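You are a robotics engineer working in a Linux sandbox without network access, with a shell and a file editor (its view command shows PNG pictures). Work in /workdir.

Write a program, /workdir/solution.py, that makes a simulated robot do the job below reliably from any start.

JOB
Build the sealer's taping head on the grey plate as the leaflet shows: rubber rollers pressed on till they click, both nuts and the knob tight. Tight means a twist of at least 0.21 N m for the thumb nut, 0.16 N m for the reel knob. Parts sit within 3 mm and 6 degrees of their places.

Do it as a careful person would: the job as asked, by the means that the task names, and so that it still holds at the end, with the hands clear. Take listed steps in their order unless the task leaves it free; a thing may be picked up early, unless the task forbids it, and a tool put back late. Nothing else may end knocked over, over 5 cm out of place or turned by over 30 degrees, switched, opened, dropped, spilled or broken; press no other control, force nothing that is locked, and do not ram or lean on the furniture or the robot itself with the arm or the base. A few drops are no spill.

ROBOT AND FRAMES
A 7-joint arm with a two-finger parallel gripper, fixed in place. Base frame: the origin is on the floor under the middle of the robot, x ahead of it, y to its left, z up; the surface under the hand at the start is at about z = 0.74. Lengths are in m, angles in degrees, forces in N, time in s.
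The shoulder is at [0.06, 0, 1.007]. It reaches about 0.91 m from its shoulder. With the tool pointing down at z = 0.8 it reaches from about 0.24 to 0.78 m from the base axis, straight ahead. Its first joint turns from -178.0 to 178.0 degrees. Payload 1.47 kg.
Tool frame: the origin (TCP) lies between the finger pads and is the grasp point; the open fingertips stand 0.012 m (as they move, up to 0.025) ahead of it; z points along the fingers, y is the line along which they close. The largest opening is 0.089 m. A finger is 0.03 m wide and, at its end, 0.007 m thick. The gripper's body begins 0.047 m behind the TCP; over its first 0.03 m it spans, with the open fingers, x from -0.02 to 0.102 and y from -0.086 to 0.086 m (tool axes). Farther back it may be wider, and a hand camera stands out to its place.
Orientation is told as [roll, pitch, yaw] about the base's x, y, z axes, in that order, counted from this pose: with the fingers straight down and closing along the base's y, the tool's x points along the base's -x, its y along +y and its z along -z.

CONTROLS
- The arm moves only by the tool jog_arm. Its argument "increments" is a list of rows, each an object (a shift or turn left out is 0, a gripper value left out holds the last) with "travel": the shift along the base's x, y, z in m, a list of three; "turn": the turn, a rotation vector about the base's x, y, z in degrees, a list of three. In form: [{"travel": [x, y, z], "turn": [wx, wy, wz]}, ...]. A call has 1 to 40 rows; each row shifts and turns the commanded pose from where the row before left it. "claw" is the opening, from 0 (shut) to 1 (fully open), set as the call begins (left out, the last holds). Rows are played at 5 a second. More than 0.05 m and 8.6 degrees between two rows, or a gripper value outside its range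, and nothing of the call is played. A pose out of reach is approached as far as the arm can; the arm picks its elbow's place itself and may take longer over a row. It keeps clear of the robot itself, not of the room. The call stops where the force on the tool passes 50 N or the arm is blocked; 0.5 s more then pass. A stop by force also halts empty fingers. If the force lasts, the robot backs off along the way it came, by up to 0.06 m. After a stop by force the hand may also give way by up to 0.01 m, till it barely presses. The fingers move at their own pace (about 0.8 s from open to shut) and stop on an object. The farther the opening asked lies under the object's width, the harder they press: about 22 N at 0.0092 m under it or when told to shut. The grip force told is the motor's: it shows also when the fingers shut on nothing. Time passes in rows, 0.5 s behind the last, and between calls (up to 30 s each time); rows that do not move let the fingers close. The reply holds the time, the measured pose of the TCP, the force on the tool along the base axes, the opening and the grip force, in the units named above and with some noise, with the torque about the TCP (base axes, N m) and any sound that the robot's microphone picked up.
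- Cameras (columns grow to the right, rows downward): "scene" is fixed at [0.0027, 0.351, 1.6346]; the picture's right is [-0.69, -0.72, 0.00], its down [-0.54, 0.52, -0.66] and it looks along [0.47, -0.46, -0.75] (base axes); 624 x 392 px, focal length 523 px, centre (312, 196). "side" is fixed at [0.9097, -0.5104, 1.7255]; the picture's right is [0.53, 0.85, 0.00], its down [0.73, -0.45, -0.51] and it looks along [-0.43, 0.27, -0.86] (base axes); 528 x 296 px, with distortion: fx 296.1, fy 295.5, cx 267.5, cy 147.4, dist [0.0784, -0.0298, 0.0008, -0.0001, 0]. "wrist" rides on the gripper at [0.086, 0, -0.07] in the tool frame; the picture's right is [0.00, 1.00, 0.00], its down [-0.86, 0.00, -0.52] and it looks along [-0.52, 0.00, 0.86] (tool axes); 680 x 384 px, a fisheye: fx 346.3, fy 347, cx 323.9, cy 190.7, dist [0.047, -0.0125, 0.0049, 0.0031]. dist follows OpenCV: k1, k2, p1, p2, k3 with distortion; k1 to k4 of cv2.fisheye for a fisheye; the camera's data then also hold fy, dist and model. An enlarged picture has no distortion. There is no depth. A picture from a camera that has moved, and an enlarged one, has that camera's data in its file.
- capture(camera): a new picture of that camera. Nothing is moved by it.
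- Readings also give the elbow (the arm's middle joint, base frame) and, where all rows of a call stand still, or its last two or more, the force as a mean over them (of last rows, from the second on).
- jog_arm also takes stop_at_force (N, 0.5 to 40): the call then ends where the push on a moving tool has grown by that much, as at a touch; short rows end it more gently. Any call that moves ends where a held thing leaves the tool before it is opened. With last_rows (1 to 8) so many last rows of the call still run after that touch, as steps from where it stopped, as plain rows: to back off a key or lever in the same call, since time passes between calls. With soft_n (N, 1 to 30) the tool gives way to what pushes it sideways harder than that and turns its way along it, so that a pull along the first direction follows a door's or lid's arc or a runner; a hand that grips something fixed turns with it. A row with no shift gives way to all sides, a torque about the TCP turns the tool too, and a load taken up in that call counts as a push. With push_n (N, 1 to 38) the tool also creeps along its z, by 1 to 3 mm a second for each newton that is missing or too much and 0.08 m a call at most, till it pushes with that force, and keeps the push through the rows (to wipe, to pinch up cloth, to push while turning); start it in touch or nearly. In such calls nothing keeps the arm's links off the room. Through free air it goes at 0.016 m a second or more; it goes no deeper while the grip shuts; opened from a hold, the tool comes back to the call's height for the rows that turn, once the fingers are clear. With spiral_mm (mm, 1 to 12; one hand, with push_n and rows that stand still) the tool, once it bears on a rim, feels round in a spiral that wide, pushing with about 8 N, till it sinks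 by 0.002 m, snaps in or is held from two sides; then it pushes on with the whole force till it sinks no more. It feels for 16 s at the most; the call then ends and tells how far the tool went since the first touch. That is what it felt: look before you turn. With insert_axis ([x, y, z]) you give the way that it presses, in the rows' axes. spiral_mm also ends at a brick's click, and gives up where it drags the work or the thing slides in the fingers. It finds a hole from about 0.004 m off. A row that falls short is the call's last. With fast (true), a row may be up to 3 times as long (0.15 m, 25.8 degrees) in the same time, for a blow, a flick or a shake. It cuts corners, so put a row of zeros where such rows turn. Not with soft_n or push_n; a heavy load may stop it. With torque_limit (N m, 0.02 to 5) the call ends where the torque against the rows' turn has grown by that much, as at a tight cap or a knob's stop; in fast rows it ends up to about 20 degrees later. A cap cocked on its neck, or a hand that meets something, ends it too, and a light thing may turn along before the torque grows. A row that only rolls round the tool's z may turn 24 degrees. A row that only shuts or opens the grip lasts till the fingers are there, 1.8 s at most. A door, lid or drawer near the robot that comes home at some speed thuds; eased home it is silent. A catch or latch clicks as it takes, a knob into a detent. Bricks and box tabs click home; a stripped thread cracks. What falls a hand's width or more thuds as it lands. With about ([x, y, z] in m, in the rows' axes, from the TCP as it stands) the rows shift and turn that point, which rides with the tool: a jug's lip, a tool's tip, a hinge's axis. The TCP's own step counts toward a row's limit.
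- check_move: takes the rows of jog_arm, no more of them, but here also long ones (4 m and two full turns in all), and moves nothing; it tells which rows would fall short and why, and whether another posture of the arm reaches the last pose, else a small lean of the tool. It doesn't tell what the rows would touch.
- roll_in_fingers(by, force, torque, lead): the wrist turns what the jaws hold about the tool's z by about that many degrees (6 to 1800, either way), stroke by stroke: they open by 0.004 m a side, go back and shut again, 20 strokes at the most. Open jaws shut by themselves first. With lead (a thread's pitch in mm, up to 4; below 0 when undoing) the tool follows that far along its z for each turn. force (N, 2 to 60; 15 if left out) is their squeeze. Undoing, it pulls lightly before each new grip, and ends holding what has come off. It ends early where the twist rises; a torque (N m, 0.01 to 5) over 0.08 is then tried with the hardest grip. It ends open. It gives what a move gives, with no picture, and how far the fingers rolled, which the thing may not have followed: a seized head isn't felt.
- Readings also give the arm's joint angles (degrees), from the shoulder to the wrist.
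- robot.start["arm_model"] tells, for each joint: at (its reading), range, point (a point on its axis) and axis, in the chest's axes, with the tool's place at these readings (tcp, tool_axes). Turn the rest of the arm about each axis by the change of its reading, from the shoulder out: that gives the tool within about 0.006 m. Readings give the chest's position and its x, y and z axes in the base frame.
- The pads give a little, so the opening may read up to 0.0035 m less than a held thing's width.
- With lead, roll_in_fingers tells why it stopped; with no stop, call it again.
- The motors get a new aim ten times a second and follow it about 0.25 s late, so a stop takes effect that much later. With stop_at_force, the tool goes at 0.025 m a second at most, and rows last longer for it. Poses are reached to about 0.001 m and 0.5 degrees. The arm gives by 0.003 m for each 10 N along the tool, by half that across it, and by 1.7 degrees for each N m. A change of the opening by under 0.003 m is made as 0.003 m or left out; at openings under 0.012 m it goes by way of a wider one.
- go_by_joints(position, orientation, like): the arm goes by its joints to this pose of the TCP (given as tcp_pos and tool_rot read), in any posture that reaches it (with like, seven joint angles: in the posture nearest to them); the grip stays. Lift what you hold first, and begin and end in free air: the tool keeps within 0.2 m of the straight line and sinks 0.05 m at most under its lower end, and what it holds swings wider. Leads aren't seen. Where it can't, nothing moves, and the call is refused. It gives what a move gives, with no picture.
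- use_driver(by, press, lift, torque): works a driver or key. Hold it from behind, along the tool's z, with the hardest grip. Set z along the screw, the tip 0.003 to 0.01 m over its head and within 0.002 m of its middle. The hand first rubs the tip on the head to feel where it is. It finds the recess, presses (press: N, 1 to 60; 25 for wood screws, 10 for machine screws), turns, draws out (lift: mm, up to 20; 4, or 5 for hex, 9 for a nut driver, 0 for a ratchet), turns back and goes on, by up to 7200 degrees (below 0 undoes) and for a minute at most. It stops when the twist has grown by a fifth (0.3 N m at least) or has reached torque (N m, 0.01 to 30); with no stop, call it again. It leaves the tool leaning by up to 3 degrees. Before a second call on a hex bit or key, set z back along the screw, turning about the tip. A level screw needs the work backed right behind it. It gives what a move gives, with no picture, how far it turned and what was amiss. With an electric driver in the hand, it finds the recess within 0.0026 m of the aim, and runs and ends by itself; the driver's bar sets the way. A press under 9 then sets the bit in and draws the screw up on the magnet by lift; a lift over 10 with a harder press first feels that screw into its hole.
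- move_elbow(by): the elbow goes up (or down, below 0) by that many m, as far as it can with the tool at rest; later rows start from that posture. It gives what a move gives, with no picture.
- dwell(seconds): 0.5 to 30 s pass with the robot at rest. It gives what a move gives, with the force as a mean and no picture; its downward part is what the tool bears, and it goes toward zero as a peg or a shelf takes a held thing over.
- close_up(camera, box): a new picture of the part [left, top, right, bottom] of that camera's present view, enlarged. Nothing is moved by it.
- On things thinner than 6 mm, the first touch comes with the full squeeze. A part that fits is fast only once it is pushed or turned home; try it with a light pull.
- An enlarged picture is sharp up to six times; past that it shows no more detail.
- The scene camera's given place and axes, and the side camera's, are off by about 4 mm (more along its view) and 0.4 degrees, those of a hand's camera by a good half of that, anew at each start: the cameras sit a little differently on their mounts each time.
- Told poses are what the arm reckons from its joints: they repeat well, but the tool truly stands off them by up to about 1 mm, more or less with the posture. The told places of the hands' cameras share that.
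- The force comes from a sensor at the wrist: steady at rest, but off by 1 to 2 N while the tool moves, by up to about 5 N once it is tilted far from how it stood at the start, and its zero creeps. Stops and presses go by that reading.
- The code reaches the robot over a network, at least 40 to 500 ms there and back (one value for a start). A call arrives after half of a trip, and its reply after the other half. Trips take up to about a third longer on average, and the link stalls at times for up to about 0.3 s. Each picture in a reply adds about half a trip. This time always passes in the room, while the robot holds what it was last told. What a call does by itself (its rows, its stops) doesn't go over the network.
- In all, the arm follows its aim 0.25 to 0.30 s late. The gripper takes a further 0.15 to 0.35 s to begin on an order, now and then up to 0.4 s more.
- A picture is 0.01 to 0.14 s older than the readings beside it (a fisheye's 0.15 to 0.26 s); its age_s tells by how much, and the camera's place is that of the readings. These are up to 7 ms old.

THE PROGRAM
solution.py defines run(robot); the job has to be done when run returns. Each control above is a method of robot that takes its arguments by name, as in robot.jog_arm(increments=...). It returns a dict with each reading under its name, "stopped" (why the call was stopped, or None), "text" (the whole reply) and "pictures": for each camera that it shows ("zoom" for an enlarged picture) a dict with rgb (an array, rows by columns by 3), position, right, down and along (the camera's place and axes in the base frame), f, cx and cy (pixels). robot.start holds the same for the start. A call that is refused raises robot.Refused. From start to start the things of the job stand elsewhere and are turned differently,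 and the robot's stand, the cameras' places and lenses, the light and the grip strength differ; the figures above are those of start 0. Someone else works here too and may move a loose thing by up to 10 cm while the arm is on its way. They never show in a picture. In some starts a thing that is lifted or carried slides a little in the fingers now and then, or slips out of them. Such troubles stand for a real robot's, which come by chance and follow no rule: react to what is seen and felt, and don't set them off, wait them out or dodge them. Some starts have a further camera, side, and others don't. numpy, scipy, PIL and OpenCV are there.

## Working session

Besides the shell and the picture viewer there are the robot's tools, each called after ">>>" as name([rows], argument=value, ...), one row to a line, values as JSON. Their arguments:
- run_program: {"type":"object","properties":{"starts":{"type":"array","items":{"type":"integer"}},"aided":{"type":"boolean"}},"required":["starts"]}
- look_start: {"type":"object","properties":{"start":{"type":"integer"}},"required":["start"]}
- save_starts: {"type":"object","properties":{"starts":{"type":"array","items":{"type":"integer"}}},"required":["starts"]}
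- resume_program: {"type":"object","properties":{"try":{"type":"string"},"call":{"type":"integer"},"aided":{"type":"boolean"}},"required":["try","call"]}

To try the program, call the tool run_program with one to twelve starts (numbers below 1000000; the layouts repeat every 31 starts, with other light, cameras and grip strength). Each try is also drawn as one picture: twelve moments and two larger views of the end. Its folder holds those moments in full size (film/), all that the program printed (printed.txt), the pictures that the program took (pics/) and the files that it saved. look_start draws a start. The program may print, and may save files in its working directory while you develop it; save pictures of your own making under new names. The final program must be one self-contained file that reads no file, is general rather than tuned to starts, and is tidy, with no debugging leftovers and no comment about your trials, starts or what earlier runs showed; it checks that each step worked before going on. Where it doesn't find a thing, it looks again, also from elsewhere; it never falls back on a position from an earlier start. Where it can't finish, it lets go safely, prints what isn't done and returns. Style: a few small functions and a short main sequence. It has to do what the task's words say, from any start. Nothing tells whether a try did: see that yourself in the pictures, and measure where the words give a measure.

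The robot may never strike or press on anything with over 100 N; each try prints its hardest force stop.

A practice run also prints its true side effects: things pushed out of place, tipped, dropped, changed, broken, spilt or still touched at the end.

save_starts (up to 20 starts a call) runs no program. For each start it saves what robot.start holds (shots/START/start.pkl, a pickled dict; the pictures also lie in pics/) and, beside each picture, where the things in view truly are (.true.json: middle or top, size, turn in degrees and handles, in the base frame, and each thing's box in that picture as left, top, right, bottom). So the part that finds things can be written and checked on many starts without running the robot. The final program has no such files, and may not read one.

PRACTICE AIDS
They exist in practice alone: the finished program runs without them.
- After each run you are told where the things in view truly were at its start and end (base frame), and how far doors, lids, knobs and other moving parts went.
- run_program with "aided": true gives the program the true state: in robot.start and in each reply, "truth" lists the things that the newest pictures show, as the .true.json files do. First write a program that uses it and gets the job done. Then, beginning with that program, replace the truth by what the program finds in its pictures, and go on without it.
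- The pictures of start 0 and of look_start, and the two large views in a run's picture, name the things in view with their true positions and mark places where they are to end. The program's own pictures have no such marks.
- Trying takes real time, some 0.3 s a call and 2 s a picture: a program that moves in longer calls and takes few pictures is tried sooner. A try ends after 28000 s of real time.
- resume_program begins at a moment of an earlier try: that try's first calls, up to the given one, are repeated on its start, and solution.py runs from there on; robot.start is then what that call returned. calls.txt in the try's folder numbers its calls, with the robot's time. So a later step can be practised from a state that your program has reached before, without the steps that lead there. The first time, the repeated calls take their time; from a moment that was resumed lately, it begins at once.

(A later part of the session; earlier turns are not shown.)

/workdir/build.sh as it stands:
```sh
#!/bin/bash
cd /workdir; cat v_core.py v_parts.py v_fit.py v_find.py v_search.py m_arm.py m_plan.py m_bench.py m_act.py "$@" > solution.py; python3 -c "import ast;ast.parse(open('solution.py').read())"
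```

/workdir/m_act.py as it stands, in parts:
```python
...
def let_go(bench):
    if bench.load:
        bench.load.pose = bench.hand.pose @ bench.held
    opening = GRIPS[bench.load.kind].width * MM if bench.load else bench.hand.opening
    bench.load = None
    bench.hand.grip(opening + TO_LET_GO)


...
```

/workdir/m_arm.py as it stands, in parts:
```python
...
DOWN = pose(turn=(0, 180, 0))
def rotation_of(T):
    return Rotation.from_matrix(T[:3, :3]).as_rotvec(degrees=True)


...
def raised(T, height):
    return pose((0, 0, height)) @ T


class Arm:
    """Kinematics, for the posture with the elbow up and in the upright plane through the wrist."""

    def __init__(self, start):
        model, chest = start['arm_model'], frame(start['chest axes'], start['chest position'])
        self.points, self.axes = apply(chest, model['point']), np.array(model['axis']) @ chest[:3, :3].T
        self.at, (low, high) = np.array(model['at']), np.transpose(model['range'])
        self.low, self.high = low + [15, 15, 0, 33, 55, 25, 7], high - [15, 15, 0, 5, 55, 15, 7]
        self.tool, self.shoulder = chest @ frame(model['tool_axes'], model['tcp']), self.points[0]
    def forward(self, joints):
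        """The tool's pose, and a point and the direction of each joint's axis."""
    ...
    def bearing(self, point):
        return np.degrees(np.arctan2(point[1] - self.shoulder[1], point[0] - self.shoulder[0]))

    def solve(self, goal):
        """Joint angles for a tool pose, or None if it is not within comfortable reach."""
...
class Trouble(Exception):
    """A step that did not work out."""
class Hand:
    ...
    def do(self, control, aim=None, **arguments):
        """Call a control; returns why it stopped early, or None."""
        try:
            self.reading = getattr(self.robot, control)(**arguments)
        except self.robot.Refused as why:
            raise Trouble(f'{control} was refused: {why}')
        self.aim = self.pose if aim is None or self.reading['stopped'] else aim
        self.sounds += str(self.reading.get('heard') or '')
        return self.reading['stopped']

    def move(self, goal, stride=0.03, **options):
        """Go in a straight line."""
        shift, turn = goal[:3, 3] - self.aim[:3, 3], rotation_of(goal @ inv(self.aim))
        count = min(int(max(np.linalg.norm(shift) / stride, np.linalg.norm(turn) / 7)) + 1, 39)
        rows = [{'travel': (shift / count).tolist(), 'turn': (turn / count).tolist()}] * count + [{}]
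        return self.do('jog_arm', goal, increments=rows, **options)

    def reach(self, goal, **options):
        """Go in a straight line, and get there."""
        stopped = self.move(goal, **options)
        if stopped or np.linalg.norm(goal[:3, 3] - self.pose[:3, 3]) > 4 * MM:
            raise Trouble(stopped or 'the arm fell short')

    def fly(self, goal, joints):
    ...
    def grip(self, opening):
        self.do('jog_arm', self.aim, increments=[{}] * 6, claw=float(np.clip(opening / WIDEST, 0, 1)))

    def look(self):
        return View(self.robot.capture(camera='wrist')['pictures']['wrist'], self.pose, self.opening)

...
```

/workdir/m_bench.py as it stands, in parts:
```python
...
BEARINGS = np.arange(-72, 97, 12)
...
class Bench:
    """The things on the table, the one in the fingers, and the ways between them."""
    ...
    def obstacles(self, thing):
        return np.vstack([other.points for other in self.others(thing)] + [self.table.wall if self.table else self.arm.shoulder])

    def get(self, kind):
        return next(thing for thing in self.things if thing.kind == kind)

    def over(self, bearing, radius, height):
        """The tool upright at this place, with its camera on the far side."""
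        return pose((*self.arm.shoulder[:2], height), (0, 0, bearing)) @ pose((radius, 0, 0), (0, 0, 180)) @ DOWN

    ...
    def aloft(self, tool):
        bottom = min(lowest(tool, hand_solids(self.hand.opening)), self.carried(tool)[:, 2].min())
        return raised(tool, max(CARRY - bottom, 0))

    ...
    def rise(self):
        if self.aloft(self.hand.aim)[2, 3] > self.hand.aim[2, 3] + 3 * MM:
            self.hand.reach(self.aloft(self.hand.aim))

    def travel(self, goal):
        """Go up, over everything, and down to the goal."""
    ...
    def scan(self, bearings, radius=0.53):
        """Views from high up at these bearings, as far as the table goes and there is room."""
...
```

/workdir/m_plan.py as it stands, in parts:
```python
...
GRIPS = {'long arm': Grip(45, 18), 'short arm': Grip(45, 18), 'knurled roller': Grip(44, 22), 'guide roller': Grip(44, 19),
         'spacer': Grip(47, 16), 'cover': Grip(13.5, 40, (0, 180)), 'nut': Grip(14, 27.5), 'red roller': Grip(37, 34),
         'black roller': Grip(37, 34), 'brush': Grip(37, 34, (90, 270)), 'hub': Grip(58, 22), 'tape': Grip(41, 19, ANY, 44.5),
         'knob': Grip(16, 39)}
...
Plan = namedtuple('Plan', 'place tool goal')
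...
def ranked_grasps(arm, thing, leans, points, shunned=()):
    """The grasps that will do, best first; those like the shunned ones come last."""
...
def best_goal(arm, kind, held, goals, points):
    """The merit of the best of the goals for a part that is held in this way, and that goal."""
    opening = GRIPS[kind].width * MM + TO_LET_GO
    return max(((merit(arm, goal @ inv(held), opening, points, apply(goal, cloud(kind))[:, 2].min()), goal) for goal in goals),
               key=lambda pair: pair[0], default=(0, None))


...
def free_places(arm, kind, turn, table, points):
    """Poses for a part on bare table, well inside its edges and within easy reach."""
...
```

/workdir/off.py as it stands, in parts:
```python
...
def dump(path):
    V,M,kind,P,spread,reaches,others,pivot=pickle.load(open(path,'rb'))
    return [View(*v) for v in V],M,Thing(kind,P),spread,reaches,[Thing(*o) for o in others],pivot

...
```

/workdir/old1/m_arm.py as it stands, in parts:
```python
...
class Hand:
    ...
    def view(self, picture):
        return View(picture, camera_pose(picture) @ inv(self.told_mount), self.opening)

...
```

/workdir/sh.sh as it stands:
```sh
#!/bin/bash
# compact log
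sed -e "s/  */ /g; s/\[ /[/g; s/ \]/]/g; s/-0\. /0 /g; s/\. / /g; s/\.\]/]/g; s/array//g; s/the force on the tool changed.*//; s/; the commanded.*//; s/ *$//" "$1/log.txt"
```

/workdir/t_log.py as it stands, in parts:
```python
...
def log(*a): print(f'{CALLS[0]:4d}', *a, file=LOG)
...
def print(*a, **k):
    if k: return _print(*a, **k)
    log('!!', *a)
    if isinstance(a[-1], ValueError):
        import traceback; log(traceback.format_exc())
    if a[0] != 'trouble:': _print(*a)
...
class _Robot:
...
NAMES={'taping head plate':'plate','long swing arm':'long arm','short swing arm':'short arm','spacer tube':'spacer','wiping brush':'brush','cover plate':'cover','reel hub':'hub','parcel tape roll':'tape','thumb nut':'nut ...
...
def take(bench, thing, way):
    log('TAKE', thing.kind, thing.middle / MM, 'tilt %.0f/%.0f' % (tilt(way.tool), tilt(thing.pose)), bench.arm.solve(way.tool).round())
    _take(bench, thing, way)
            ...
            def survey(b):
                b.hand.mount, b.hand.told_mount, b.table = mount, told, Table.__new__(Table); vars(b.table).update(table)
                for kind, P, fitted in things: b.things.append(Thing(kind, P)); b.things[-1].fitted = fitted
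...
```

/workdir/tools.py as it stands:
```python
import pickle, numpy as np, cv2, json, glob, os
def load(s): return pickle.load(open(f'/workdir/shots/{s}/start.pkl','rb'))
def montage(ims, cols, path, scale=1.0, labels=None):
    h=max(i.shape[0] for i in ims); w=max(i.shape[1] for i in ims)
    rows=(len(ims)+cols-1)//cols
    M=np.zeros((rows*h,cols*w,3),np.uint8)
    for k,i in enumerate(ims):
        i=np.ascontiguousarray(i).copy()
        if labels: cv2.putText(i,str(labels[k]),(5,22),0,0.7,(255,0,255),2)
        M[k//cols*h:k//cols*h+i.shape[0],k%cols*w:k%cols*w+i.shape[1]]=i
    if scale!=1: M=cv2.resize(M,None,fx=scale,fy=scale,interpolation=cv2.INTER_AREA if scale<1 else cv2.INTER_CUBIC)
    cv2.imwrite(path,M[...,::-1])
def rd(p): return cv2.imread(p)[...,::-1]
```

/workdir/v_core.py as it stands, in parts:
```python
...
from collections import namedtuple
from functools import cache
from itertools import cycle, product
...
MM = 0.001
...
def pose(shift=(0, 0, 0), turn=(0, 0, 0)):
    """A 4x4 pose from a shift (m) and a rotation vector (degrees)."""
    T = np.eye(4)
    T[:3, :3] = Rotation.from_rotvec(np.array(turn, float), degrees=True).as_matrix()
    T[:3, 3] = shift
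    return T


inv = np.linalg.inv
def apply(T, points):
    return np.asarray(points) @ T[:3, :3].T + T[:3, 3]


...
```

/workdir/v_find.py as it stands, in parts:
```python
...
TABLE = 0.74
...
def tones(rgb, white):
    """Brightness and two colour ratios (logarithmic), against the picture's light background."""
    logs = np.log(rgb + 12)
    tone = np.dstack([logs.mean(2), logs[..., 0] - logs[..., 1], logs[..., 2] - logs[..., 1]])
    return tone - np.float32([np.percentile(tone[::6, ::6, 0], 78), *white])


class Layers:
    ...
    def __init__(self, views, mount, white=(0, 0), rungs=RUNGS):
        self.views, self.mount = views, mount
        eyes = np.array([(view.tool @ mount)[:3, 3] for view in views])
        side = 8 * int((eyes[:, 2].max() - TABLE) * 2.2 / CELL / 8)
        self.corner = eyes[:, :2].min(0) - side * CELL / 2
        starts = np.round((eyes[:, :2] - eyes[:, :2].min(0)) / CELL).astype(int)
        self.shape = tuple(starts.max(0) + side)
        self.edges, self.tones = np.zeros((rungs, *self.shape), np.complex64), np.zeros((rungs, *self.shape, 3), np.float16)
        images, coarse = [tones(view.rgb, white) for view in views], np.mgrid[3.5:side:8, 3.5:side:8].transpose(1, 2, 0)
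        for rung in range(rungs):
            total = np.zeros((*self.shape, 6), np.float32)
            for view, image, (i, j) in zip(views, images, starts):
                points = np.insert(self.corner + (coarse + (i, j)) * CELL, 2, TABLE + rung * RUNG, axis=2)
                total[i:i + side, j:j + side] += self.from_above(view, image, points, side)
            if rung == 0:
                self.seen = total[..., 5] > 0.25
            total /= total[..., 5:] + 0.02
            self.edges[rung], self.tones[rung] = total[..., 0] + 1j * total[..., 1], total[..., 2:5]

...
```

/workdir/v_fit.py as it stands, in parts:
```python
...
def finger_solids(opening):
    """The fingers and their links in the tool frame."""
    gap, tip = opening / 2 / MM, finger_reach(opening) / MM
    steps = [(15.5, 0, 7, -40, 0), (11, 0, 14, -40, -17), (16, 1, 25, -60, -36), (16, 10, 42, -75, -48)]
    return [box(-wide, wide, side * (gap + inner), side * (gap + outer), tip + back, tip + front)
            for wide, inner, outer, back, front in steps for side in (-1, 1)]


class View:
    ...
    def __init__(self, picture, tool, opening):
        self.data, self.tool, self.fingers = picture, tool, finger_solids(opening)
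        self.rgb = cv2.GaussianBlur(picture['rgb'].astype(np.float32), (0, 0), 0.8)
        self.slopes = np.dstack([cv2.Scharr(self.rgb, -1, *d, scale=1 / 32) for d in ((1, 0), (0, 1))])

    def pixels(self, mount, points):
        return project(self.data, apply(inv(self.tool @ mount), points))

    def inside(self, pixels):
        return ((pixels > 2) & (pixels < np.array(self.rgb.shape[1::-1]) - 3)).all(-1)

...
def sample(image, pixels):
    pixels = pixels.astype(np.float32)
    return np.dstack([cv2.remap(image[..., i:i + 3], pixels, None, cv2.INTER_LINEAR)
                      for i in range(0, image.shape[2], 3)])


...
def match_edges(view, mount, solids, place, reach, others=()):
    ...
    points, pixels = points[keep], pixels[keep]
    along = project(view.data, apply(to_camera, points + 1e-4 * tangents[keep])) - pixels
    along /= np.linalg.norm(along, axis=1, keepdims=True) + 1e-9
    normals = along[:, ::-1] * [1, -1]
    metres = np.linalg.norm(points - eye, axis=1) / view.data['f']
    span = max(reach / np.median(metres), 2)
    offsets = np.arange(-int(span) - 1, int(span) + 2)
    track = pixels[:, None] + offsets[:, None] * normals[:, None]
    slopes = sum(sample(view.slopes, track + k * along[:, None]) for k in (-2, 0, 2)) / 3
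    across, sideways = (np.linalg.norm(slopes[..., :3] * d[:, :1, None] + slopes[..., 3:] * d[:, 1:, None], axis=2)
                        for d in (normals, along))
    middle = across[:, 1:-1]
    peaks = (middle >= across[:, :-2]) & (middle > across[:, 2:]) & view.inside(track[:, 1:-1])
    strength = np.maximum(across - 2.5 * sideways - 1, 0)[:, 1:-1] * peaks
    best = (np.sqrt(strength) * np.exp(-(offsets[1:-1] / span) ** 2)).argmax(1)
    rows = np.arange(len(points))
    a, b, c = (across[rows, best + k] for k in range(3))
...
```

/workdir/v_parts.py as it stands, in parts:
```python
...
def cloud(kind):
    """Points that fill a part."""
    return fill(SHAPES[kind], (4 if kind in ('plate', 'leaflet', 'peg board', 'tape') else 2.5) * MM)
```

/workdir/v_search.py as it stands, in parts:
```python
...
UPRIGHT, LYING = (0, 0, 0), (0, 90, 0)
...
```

```bash
cd /workdir; cat t_e5.py t_e6.py; for r in 020 021 022; do echo == $r; cat runs/${r}_start94/log.txt 2>/dev/null | cut -c1-260 | head -24; done; grep -h "commanded" runs/01*/log.txt runs/00*/printed.txt 2>/dev/null | sed 's/.*commanded/commanded/' | cut -c1-200 | sort | uniq -c | sort -rn | head -5
```

```text
np.set_printoptions(precision=2, suppress=True, linewidth=220)
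def vec(T): return np.r_[T[:3, 3] / MM, rotation_of(T)]
def run(robot):
    b = Bench(robot); h = b.hand; F = open('log.txt', 'w')
    print('told', vec(h.told_mount), h.reading['joint angles'], file=F)
    for bearing, r, tw in ((40, .5, 0), (40, .5, 90), (40, .5, -90), (40, .5, 150), (10, .65, 0), (10, .65, 90), (70, .35, 0), (70, .35, -90)):
        g = b.over(bearing, r, TABLE + .2) @ pose(turn=(0, 0, tw))
        b.travel(g)
        p1 = h.pose
        for k in range(2):
            g = raised(g, -.03); h.reach(g, stop_at_force=6) if k else h.reach(g)
            z = robot.close_up(camera='wrist', box=[200, 100, 400, 300]); w = robot.capture(camera='wrist')
            print(bearing, tw, 'read-cmd', vec(inv(g) @ h.pose), 'zoom', vec(inv(h.pose) @ h.view(z['pictures']['zoom']).tool), 'wrist', vec(inv(h.pose) @ h.view(w['pictures']['wrist']).tool)[:3], w.get('tcp_pos'), h.reading['tcp_pos'], file=F)
    print(z.keys(), w.keys(), file=F)

np.set_printoptions(precision=1, suppress=True, linewidth=220)
S = {k: np.array(v) for k, v in {'a': [[-0.07574448675081373, 0.9928934149753587, -0.09179019133560103, 0.06319506494165739], [0.6336987500985176, 0.11900669463484939, 0.7643711799614534, 0.5109359285865156], [0.769862758451422, -0.0002704268073799921, -0.6382094170559609, 0.8821581886987666], [0.0, 0.0, 0.0, 1.0]], 'top': [[2.732279737896996e-16, 1.0, -1.77055803748211e-16, 0.09499990979695387], [0.8191520442889919, -3.3810802909512773e-16, -0.5735764363510462, 0.5376857060948014], [-0.5735764363510463, -2.3785614161079085e-18, -0.8191520442889919, 0.9020286192642512], [0.0, 0.0, 0.0, 1.0]], 'leave': [[0.006253235081069519, 0.9999804483343766, -7.658004326347727e-19, 0.06281395578648123], [0.9999804483343766, -0.006253235081069519, -1.2246228552626294e-16, 0.44999120175046947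], [-1.2246467991473532e-16, 0.0, -1.0, 0.99], [0.0, 0.0, 0.0, 1.0]], 'enter': [[0.06495615145176133, 0.9978881191739762, -7.95483429603302e-18, 0.08923026815329255], [0.9978881191739762, -0.06495615145176133, -1.2220604910535826e-16, 0.4490496536282893], [-1.2246467991473532e-16, 0.0, -1.0, 0.99], [0.0, 0.0, 0.0, 1.0]]}.items()}
def run(robot):
    b = Bench(robot); h = b.hand; F = open('log.txt', 'w', buffering=1)
    def q(): return np.array(h.reading['joint angles'])
    def attempt(name, T, like=True):
        try:
            angles = Rotation.from_matrix((T @ DOWN)[:3, :3]).as_euler('xyz', degrees=True)
            k = dict(like=b.arm.solve(T).tolist()) if like else {}
            h.do('go_by_joints', T, position=T[:3, 3].tolist(), orientation=angles.tolist(), **k); print(name, 'ok', q(), file=F); return True
        except Trouble as e: print(name, e, q(), file=F)
    h.grip(.034)
    for dz in (0, .02, .05):
        attempt('leave', S['leave'])
        A = raised(S['a'], dz)
        if attempt('a%s' % dz, A): attempt(' back', S['leave'])
    attempt('a', S['a']); h.reach(raised(S['a'], -.04)); print(q(), file=F); h.reach(S['a']); print(q(), file=F)
    attempt(' back', S['leave']) or attempt(' back nolike', S['leave'], False) or attempt(' up', raised(S['a'], .05))
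    h.move(S['leave']); print('jog', q(), h.reading['stopped'], file=F)
    attempt('top', S['top'])
== 020
leave ok [ 85.4  -4.4   4.2 118.1   0.2  66.5  -0.2]
a0 ok [ 79.4  10.2   2.  152.7 -21.2 -33.8   7.5]
 back ok [ 85.7  -4.5   3.9 118.2   0.3  66.3   0. ]
leave ok [ 85.7  -4.4   3.8 118.1   0.3  66.3   0. ]
a0.02 ok [ 78.5   6.1   2.  152.5 -25.1 -30.1  11.2]
 back ok [ 83.3  -4.7   6.3 118.3   0.4  66.3  -0.2]
leave ok [ 83.3  -4.6   6.3 118.2   0.4  66.3  -0.2]
a0.05 ok [ 74.4   0.5   4.1 151.1 -35.4 -24.6  20.9]
 back ok [ 80.2  -4.6   9.2 118.2   0.9  66.3  -0.7]
a ok [ 82.3  10.1  -1.1 152.5 -21.9 -33.5   8.4]
[ 83.8  18.9  -1.4 151.5 -17.1 -41.    4. ]
[ 81.4  10.    0.  152.6 -21.5 -33.5   8. ]
 back ok [ 83.5  -4.7   6.  118.3   0.5  66.3  -0.4]
jog [ 83.5  -4.6   6.  118.2   0.5  66.3  -0.5] None
top ok [ 86.1  53.1   2.1  48.4  -3.1 113.2  -2.4]
== 021
   0 STEP black roller clock 0 wall 0 cpu 0
   0 TAKE black roller [ 60.6 532.6 756. ] tilt 50/85 merit 45 [ 84.  37.   0. 146. -13. -53.  -1.]
   4   fit confirm black roller [-0.5  0.4  2.   3.6  0.4  0.2] 0.95  
   6     jog_ {'stop_at_force': 6} F [-1.1  0.3  1.5] z 56.4 w 50.0 g 0 stopped in row 3: the force on the tool changed by as much as was aske []
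   6 !! trouble: stopped in row 3: the force on the tool changed by as much as was asked; the commanded pose now lies on the row's line, as far along as the tool got
   8 STEP black roller clock 18 wall 12 cpu 3
   8 TAKE black roller [ 60.1 532.9 758. ] tilt 31/89 merit 42 [91. 58.  0. 61. -3. 92. -5.]
  13   fit confirm black roller [ 0.3  1.4 -0.9  0.8  0.1  0. ] 1.00  
  16   fit confirm black roller [-0.5 -0.3  0.3 -0.2 -0.   0. ] 0.99  
  19     jog_ {'claw': 0.0} F [ 0.4 -0.4 -0.9] z 29.4 w 34.0 g 28  []
  20 [ 57.6 552.3 884.1 102.6 116.  -27.9] [90.5, 50.6, 2.2, 54.9, -4.2, 104.8, -4.5]
  20 fly [ 58.1 449.9 990.  127.  127.6  -0. ] [ 90.2  -4.5   0.  118.2  -0.   66.4  -0. ]
  21 fly [ 95.  517.9 897.9 -90.9 -90.6 -52.4] [ 82.   14.9   0.  153.9  -9.1 -48.9   2.1]
  23 travel ok
  23 Traceback (most recent call last):
  File "solution.py", line 1200, in run
    _run(robot)
    ~~~~^^^^^^^
  File "solution.py", line 1112, in run
    while left and keep_trying(bench, lambda: fit_part(bench, left[0]), 9):
                   ~~~~~~~~~~~^^^^^^^^^^^^^^^^^^^^^^^^^^^^^^^^^^^^^^^^^^^^
  File "solution.py", line 1101, in keep_trying
    if action() is not False:
       ~~~~~~^^
== 022
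[0.0628, 0.51, 0.881] [-0.1, 55.1, -83.3] [82.0, 14.0, -0.2, 153.9, -18.1, -43.4, 4.7] [0.0771, 0.1201, 1.279] [-1.1, -0.1, 0.9]
leave it found no way there; nothing moved
nolike ok [72.0, -4.7, 16.9, 118.1, 1.6, 66.6, -1.3]
     11 commanded pose is now the measured one
      8 commanded pose now lies on the row's line, as far along as the tool got"]
      3 commanded pose is  []
      2 commanded pose is now the measured one']
      1 commanded pose now lies on the row's line, as far along as the tool got
```

```bash
cd /workdir; cat > tmp/r1.py <<'E'
import sys; sys.path.insert(0,'/workdir')
from off import *
st=load(1); arm=Arm(st)
print(st['arm_model']['range'])
def path(a,b):
    a,b=np.array(a,float),np.array(b,float)
    P=np.array([arm.forward(q)[0][:3,3] for q in np.linspace(a,b,21)])
    d=P[-1]-P[0]; t=np.clip((P-P[0])@d/(d@d),0,1); off=np.linalg.norm(P-P[0]-t[:,None]*d,axis=1)
    print('sink %.0f off %.0f len %.0f'%((min(P[0,2],P[-1,2])-P[:,2].min())*1e3, off.max()*1e3, np.linalg.norm(d)*1e3), P[0],P[-1])
path([82.0, 14.0, -0.2, 153.9, -18.1, -43.4, 4.7],[89.6,-4.5,0,118.2,0,66.4,0])
path([82.0, 14.0, -0.2, 153.9, -18.1, -43.4, 4.7],[72.0, -4.7, 16.9, 118.1, 1.6, 66.6, -1.3])
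path([ 79.4,  10.2,   2.,  152.7, -21.2, -33.8,   7.5],[89.6,-4.5,0,118.2,0,66.4,0])
path([90.2,-4.5,0,118.2,0,66.4,0],[ 82.,   14.9,   0.,  153.9,  -9.1, -48.9,   2.1])
E
python3 tmp/r1.py; for n in 124 130 133 134 136; do ./sh.sh runs/025_start$n | grep -B4 -A3 REFUSED | grep "TAKE\|REFUSED" | cut -c1-110; done; echo; cat runs/025_*/log.txt | grep TAKE | sed 's/  */ /g' | awk -F'[][]' '{split($4,q," "); if (q[6]+0<5) print}' | cut -c1-120
```

```text
[[-175.0, 175.0], [-116.0, 118.0], [-175.0, 175.0], [-3.0, 181.0], [-175.0, 175.0], [-95.0, 178.0], [-175.0, 175.0]]
sink 5 off 43 len 125 [0.06 0.51 0.88] [0.06 0.45 0.99]
sink 4 off 46 len 125 [0.06 0.51 0.88] [0.06 0.45 0.99]
sink 2 off 44 len 124 [0.06 0.51 0.88] [0.06 0.45 0.99]
sink 10 off 30 len 120 [0.06 0.45 0.99] [0.1  0.52 0.9 ]
 269 TAKE red roller [526.7 265.4 756.4] tilt 51/89 [18 38 0 144 -24 -53 -1]
 281 REFUSED go_by_joints it found no way there; nothing moved
 267 TAKE red roller [502 132.5 764.8] tilt 51/89 [13 33 0 160 -6 -63 -2]
 279 REFUSED go_by_joints it found no way there; nothing moved
 105 TAKE knurled roller [140 485 750.8] tilt 50/90 [71 34 0 155 -17 -58 -3]
 117 REFUSED go_by_joints it found no way there; nothing moved
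 240 TAKE red roller [428.2 -131.7 756.1] tilt 34/89 [-29 12 0 170 -15 -36 151]
 251 REFUSED go_by_joints it found no way there; nothing moved
 219 TAKE nut [586.4 -669.7 748.6] tilt 60/0 [-45 83 0 34 -75 39 98]
 231 REFUSED go_by_joints it found no way there; nothing moved
 264 TAKE red roller [675.4 199.2 756.4] tilt 30/90 [19 37 0 108 -57 17 -99]
 275 REFUSED go_by_joints it found no way there; nothing moved

 269 TAKE red roller [526.7 265.4 756.4] tilt 51/89 [ 18. 38. 0. 144. -24. -53. -1.]
 351 TAKE black roller [ 365. -475. 756.9] tilt 55/90 [-55. 41. 0. 141. 5. -57. 0.]
 264 TAKE red roller [363.7 47.9 757.1] tilt 55/90 [ 68. 41. 0. 166. 78. -57. 32.]
 267 TAKE red roller [502. 132.5 764.8] tilt 51/89 [ 13. 33. 0. 160. -6. -63. -2.]
 285 TAKE red roller [ 65. 560. 756.9] tilt 55/90 [ 89. 41. 0. 142. -1. -58. -0.]
 105 TAKE knurled roller [140. 485. 750.8] tilt 50/90 [ 71. 34. 0. 155. -17. -58. -3.]
 240 TAKE red roller [ 428.2 -131.7 756.1] tilt 34/89 [-29. 12. 0. 170. -15. -36. 151.]
 332 TAKE black roller [665. 215. 756.9] tilt 52/90 [ 21. 42. 0. 126. 3. -40. -20.]
```

```bash
cd /workdir; cat t_aid.py; python3 - <<'E'
import json,glob
f=glob.glob('/workdir/shots/2/pics/*scene*.true.json')[0]
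for t in json.load(open(f))['things']:
    if t['name'] in ('short swing arm','wiping brush','thumb nut'): print(t)
E
grep -h "left the tool" runs/01[5-9]*/log.txt runs/02*/log.txt | cut -c1-140
```

```text
class Thing:
    def __init__(s,kind,p): s.kind,s.pose=kind,p
NAMES={'taping head plate':'plate','long swing arm':'long arm','short swing arm':'short arm','knurled roller':'knurled roller','guide roller':'guide roller','spacer tube':'spacer','wiping brush':'brush','cover plate':'cover','reel hub':'hub','parcel tape roll':'tape','rubber roller':'red roller','thumb nut':'nut','reel knob':'knob'}
def from_truth(truth):
    out=[]
    for t in (truth['things'] if isinstance(truth,dict) else truth):
        k=NAMES[t['name']]; P=pose((*t['centre'][:2],t['foot_top_z'][0]),(0,0,t['yaw']))
        P=P@pose({'long arm':(-.046,0,0),'short arm':(-.037,0,0),'brush':(0,.008,0)}.get(k,(0,0,0)))
        out.append(Thing(k,P))
    return out
def draw(v,mount,things,name):
    im=v.data['rgb'].copy()
    for t in things:
        tc=inv(v.tool@mount)@t.pose
        p,_=edges(SHAPES[t.kind],inv(tc)[:3,3],.0015); p=p[~hidden(apply(mount@tc,p),mount[:3,3],v.fingers,.0007)]
        for u in project(v.data,apply(tc,p)):
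            if v.inside(u): cv2.circle(im,(int(u[0]*8),int(u[1]*8)),7,(255,0,255),-1,cv2.LINE_AA,3)
    cv2.imwrite(name,im[...,::-1])
{'name': 'short swing arm', 'centre': [0.368, 0.36, 0.77], 'size': [0.096, 0.022, 0.06], 'yaw': -160.0, 'tilt': 0, 'foot_top_z': [0.74, 0.8], 'box': [265, 317, 310, 341]}
{'name': 'wiping brush', 'centre': [0.474, 0.181, 0.764], 'size': [0.034, 0.034, 0.048], 'yaw': -80.0, 'tilt': 0, 'foot_top_z': [0.74, 0.788], 'box': [275, 235, 293, 259]}
{'name': 'thumb nut', 'centre': [0.483, -0.233, 0.747], 'size': [0.028, 0.028, 0.015], 'yaw': -31.0, 'tilt': 0, 'foot_top_z': [0.74, 0.755], 'box': [345, 142, 354, 151]}
{'name': 'thumb nut', 'centre': [0.394, -0.332, 0.747], 'size': [0.028, 0.028, 0.015], 'yaw': -8.0, 'tilt': 0, 'foot_top_z': [0.74, 0.755], 'box': [384, 131, 394, 139]}
 130     jog_ {} F [-0.2  0.5  0. ] z 150.8 w 0.0 g 22 stopped in row 5: the held thing left the tool; the commanded pose is  []
 130 !! trouble: stopped in row 5: the held thing left the tool; the commanded pose is now the measured one
 168     jog_ {} F [0.  0.7 0. ] z 91.2 w 0.0 g 23 stopped in row 4: the held thing left the tool; the commanded pose is  []
 168 !! trouble: stopped in row 4: the held thing left the tool; the commanded pose is now the measured one
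 201     go_b {} F [ 6.1 -1.1  0.3] z 172.0 w 0.0 g 21 the held thing left the tool; the commanded pose is now the measured o ['heard: thud'
 201 !! trouble: the held thing left the tool; the commanded pose is now the measured one
 228     jog_ {} F [-0.3  0.9  0.6] z 146.5 w 0.0 g 23 stopped in row 5: the held thing left the tool; the commanded pose is  []
 228 !! trouble: stopped in row 5: the held thing left the tool; the commanded pose is now the measured one
  90     jog_  F [-0.5 -0.4 -0.2] z 174.2 w 0.0 g 23 row 5: the held thing left the tool  
  90 !! trouble: stopped in row 5: the held thing left the tool; the commanded pose is now the measured one
 473     jog_  F [ 0.5 -0.2  0.5] z 168.2 w 0.0 g 21 row 5: the held thing left the tool  
 473 !! trouble: stopped in row 5: the held thing left the tool; the commanded pose is now the measured one
 197     go_b  F [ 0.3  2.9 -2. ] z 152.7 w 5.1 g 2 the held thing left the tool thud 
 197 !! trouble: the held thing left the tool; the commanded pose is now the measured one
 490     jog_  F [-0.3 -0.2 -0.1] z 187.5 w 0.0 g 22 row 5: the held thing left the tool  
 490 !! trouble: stopped in row 5: the held thing left the tool; the commanded pose is now the measured one
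```

View /workdir/runs/025_start126/film.png

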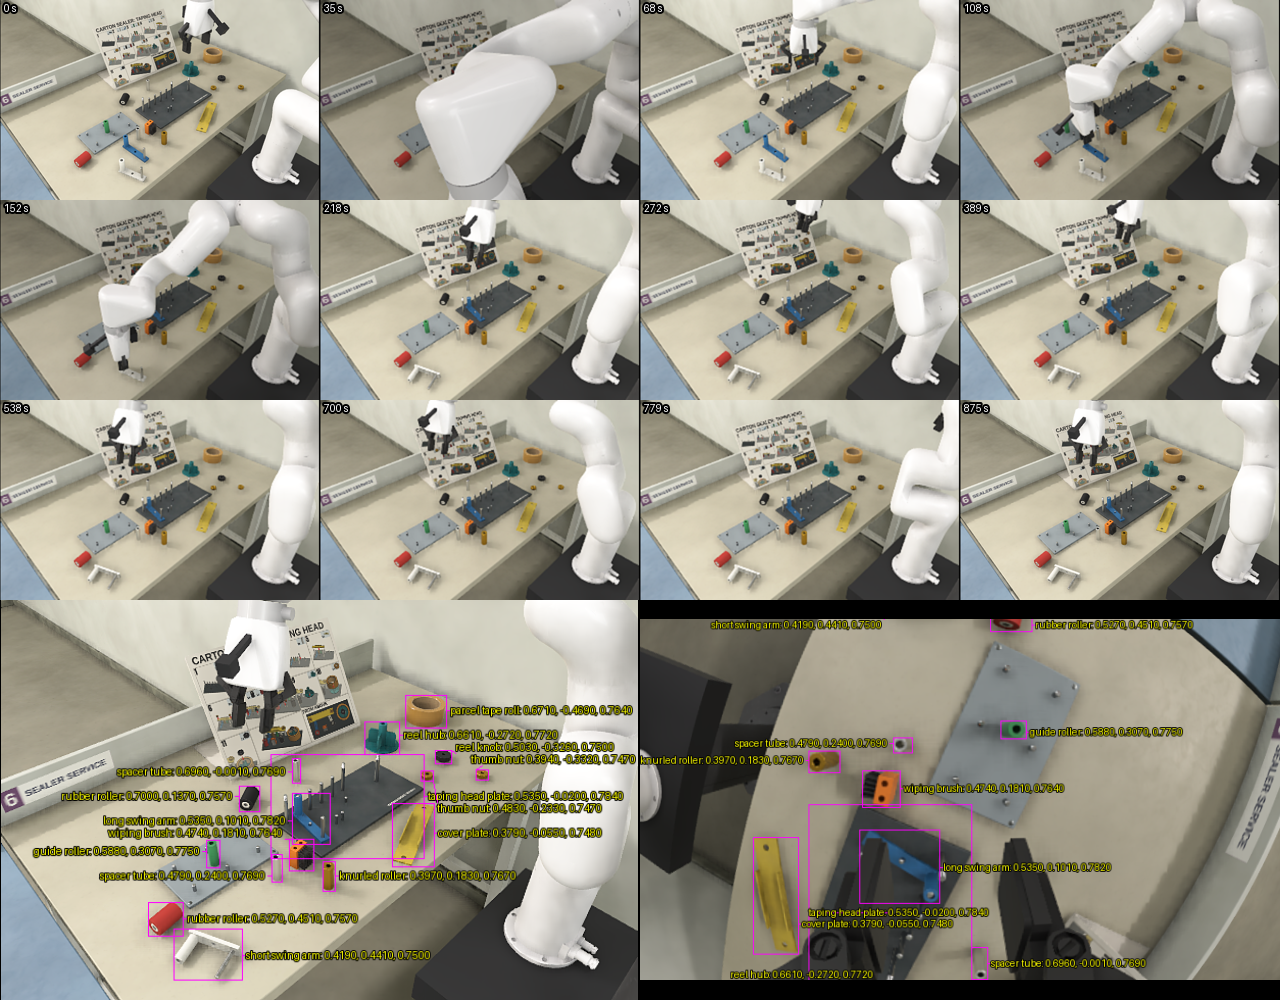

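```bash
cd /workdir; python3 - <<'E'
import re
s=open('v_fit.py').read()
s=s.replace('''        self.data, self.tool, self.fingers = picture, tool, finger_solids(opening)
        self.rgb = cv2.GaussianBlur(picture['rgb'].astype(np.float32), (0, 0), 0.8)
        self.slopes = np.dstack([cv2.Scharr(self.rgb, -1, *d, scale=1 / 32) for d in ((1, 0), (0, 1))])
''','''        self.data, self.tool, self.fingers = picture, tool, finger_solids(opening)

    def smoothed(self):
        return cv2.GaussianBlur(self.data['rgb'].astype(np.float32), (0, 0), 0.8)

    @lru_cache(4)
    def slopes(self):
        return np.dstack([cv2.Scharr(self.smoothed(), -1, *d, scale=1 / 32) for d in ((1, 0), (0, 1))])
''').replace("np.array(self.rgb.shape[1::-1])","np.array(self.data['rgb'].shape[1::-1])").replace("sample(view.slopes,","sample(view.slopes(),")
open('v_fit.py','w').write(s)
s=open('v_find.py').read().replace("tones(view.rgb, white)","tones(view.smoothed(), white)"); open('v_find.py','w').write(s)
s=open('v_core.py').read().replace("from functools import cache","from functools import cache, lru_cache"); open('v_core.py','w').write(s)
s=open('m_arm.py').read()
s=s.replace('''        self.aim = self.pose if aim is None or self.reading['stopped'] else aim
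''','''        self.aim = self.pose if aim is None or self.reading['stopped'] or apart(aim, self.pose) > 3 * MM else aim
''')
s=s.replace('''        stopped = self.move(goal, **options)
        if stopped or np.linalg.norm(goal[:3, 3] - self.pose[:3, 3]) > 4 * MM:
            raise Trouble(stopped or 'the arm fell short')
''','''        for _ in range(3):
            stopped = self.move(goal, **options)
            if stopped:
                raise Trouble(stopped)
            if apart(goal, self.pose) <= 3 * MM:
                return
        raise Trouble('the arm fell short')
''')
s=s.replace('''class Arm:''','''def apart(T, other):
    """How far two poses differ (m); a degree counts as a millimetre."""
    return max(np.linalg.norm((T - other)[:3, 3]), np.linalg.norm(rotation_of(T @ inv(other))) * MM)


class Arm:''')
open('m_arm.py','w').write(s)
E
cat > t_e8.py <<'E'


import os
def from_t(t):
    k = NAMES.get(t['name'], 'red roller'); P = pose((*t['centre'][:2], t['foot_top_z'][0]), (0, 0, t['yaw']))
    return P @ pose({'long arm': (-.046, 0, 0), 'short arm': (-.037, 0, 0), 'brush': (0, .008, 0)}.get(k, (0, 0, 0)))
def refusals(b):
    h = b.hand; thing = b.get('guide roller')
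    def attempt(T, like):
        try:
            angles = Rotation.from_matrix((T @ DOWN)[:3, :3]).as_euler('xyz', degrees=True)
            h.do('go_by_joints', T, position=T[:3, 3].tolist(), orientation=angles.tolist(), **({} if like is None else dict(like=list(like)))); return True
        except Trouble as e: return False
    for loaded in (0, 1):
        if loaded:
            _, place, tool = ranked_grasps(b.arm, thing, [0], b.obstacles(thing))[0]; take(b, thing, Plan(place, tool, None))
        for q in ([18, 38, 0, 144, -24, -53, -1], [13, 33, 0, 160, -6, -63, -2], [68, 41, 0, 166, 78, -57, 32], [-29, 12, 0, 170, -15, -36, 151], [-45, 83, 0, 34, -75, 39, 98], [82, 37, 0, 146, -13, -53, -1]):
            try:
                T = b.aloft(b.arm.forward(np.array(q, float))[0]); b.travel(T); q0 = h.joints
                L = b.over(b.arm.bearing(T[:3, 3]), .45, TABLE + .25); qL = b.arm.solve(L)
                ok = attempt(L, qL); log('loaded', loaded, q0, '->', qL, ok, h.joints)
                if not ok:
                    for qq in np.linspace(q0, qL, 5)[1:]:
                        ok = attempt(b.arm.forward(qq)[0], qq); log('    piece', qq, ok, h.joints)
                    if not ok: log('    nolike', attempt(L, None), h.joints)
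            except Trouble as e: log('T', e)
def drops(b):
    h = b.hand; rng = np.random.default_rng(int(abs(h.pose[0, 3]) * 1e5))
    for thing in [t for k in ('nut', 'knob', 'brush', 'long arm', 'short arm', 'hub', 'cover', 'tape') for t in b.things if t.kind == k]:
        for n in range(4):
            try:
                g = ranked_grasps(b.arm, thing, [0], b.obstacles(thing))
                if not g: break
                take(b, thing, Plan(*g[0][1:], None)); b.rise()
                goals = [G for G in free_places(b.arm, thing.kind, UPRIGHT, b.table, b.obstacles(thing))]
                v, G = best_goal(b.arm, thing.kind, b.held, goals, b.obstacles(thing))
                a = rng.uniform(0, 6.3); lean = rng.uniform(0, 12)
                T = raised(G @ inv(b.held), rng.uniform(.06, .115)) @ pose(turn=(lean * np.cos(a), lean * np.sin(a), 0))
                b.travel(T); P = h.pose @ b.held; b.load = None; h.grip(GRIPS[thing.kind].width * MM + .006); h.grip(.06)
                b.travel(b.over(b.arm.bearing(P[:3, 3]), np.hypot(*(P[:3, 3] - b.arm.shoulder)[:2]) - .03, TABLE + .3)); h.look()
                T = [t for t in TRUTH[0] if NAMES.get(t['name']) == thing.kind]
                t = min(T, key=lambda t: np.linalg.norm(np.array(t['centre'][:2]) - P[:2, 3]))
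                log('DROP', thing.kind, 'h %.0f lean %.0f' % ((P[2, 3] - TABLE) * 1e3, lean), 'moved %.0f' % (1e3 * np.linalg.norm(np.array(t['centre'][:2]) - apply(P, cloud(thing.kind).mean(0))[:2])), 'tilt', t['tilt'], 'yaw', t['yaw'], t['centre'], t['foot_top_z'])
                thing.pose = from_t(t)
                if t['tilt'] > 5: break
            except (Trouble, ValueError, TypeError) as e:
                log('T', repr(e)); let_go(b); b.rise(); break
    V = b.scan(BEARINGS); T = {}
    for cam in ('scene', 'side'):
        try: T.update({(t['name'], tuple(t['centre'])): t for t in h.robot.capture(camera=cam)['truth']})
        except Exception: pass
    pickle.dump((h.mount, vars(b.table), [(v.data, v.tool, h.opening) for v in V], [(t.kind, t.pose) for t in b.things]), open('scanend.pkl', 'wb')); pickle.dump(list(T.values()), open('truthend.pkl', 'wb'))
def _run(robot):
    b = Bench(robot); b.survey(); log(os.getcwd())
    try: os.mkdir('/tmp/e8_%d' % (_time.time() // 3000)); first = True
    except OSError: first = False
    refusals(b) if first else drops(b)
E
./build.sh t_log.py t_e8.py
```

```text
(no output)
```

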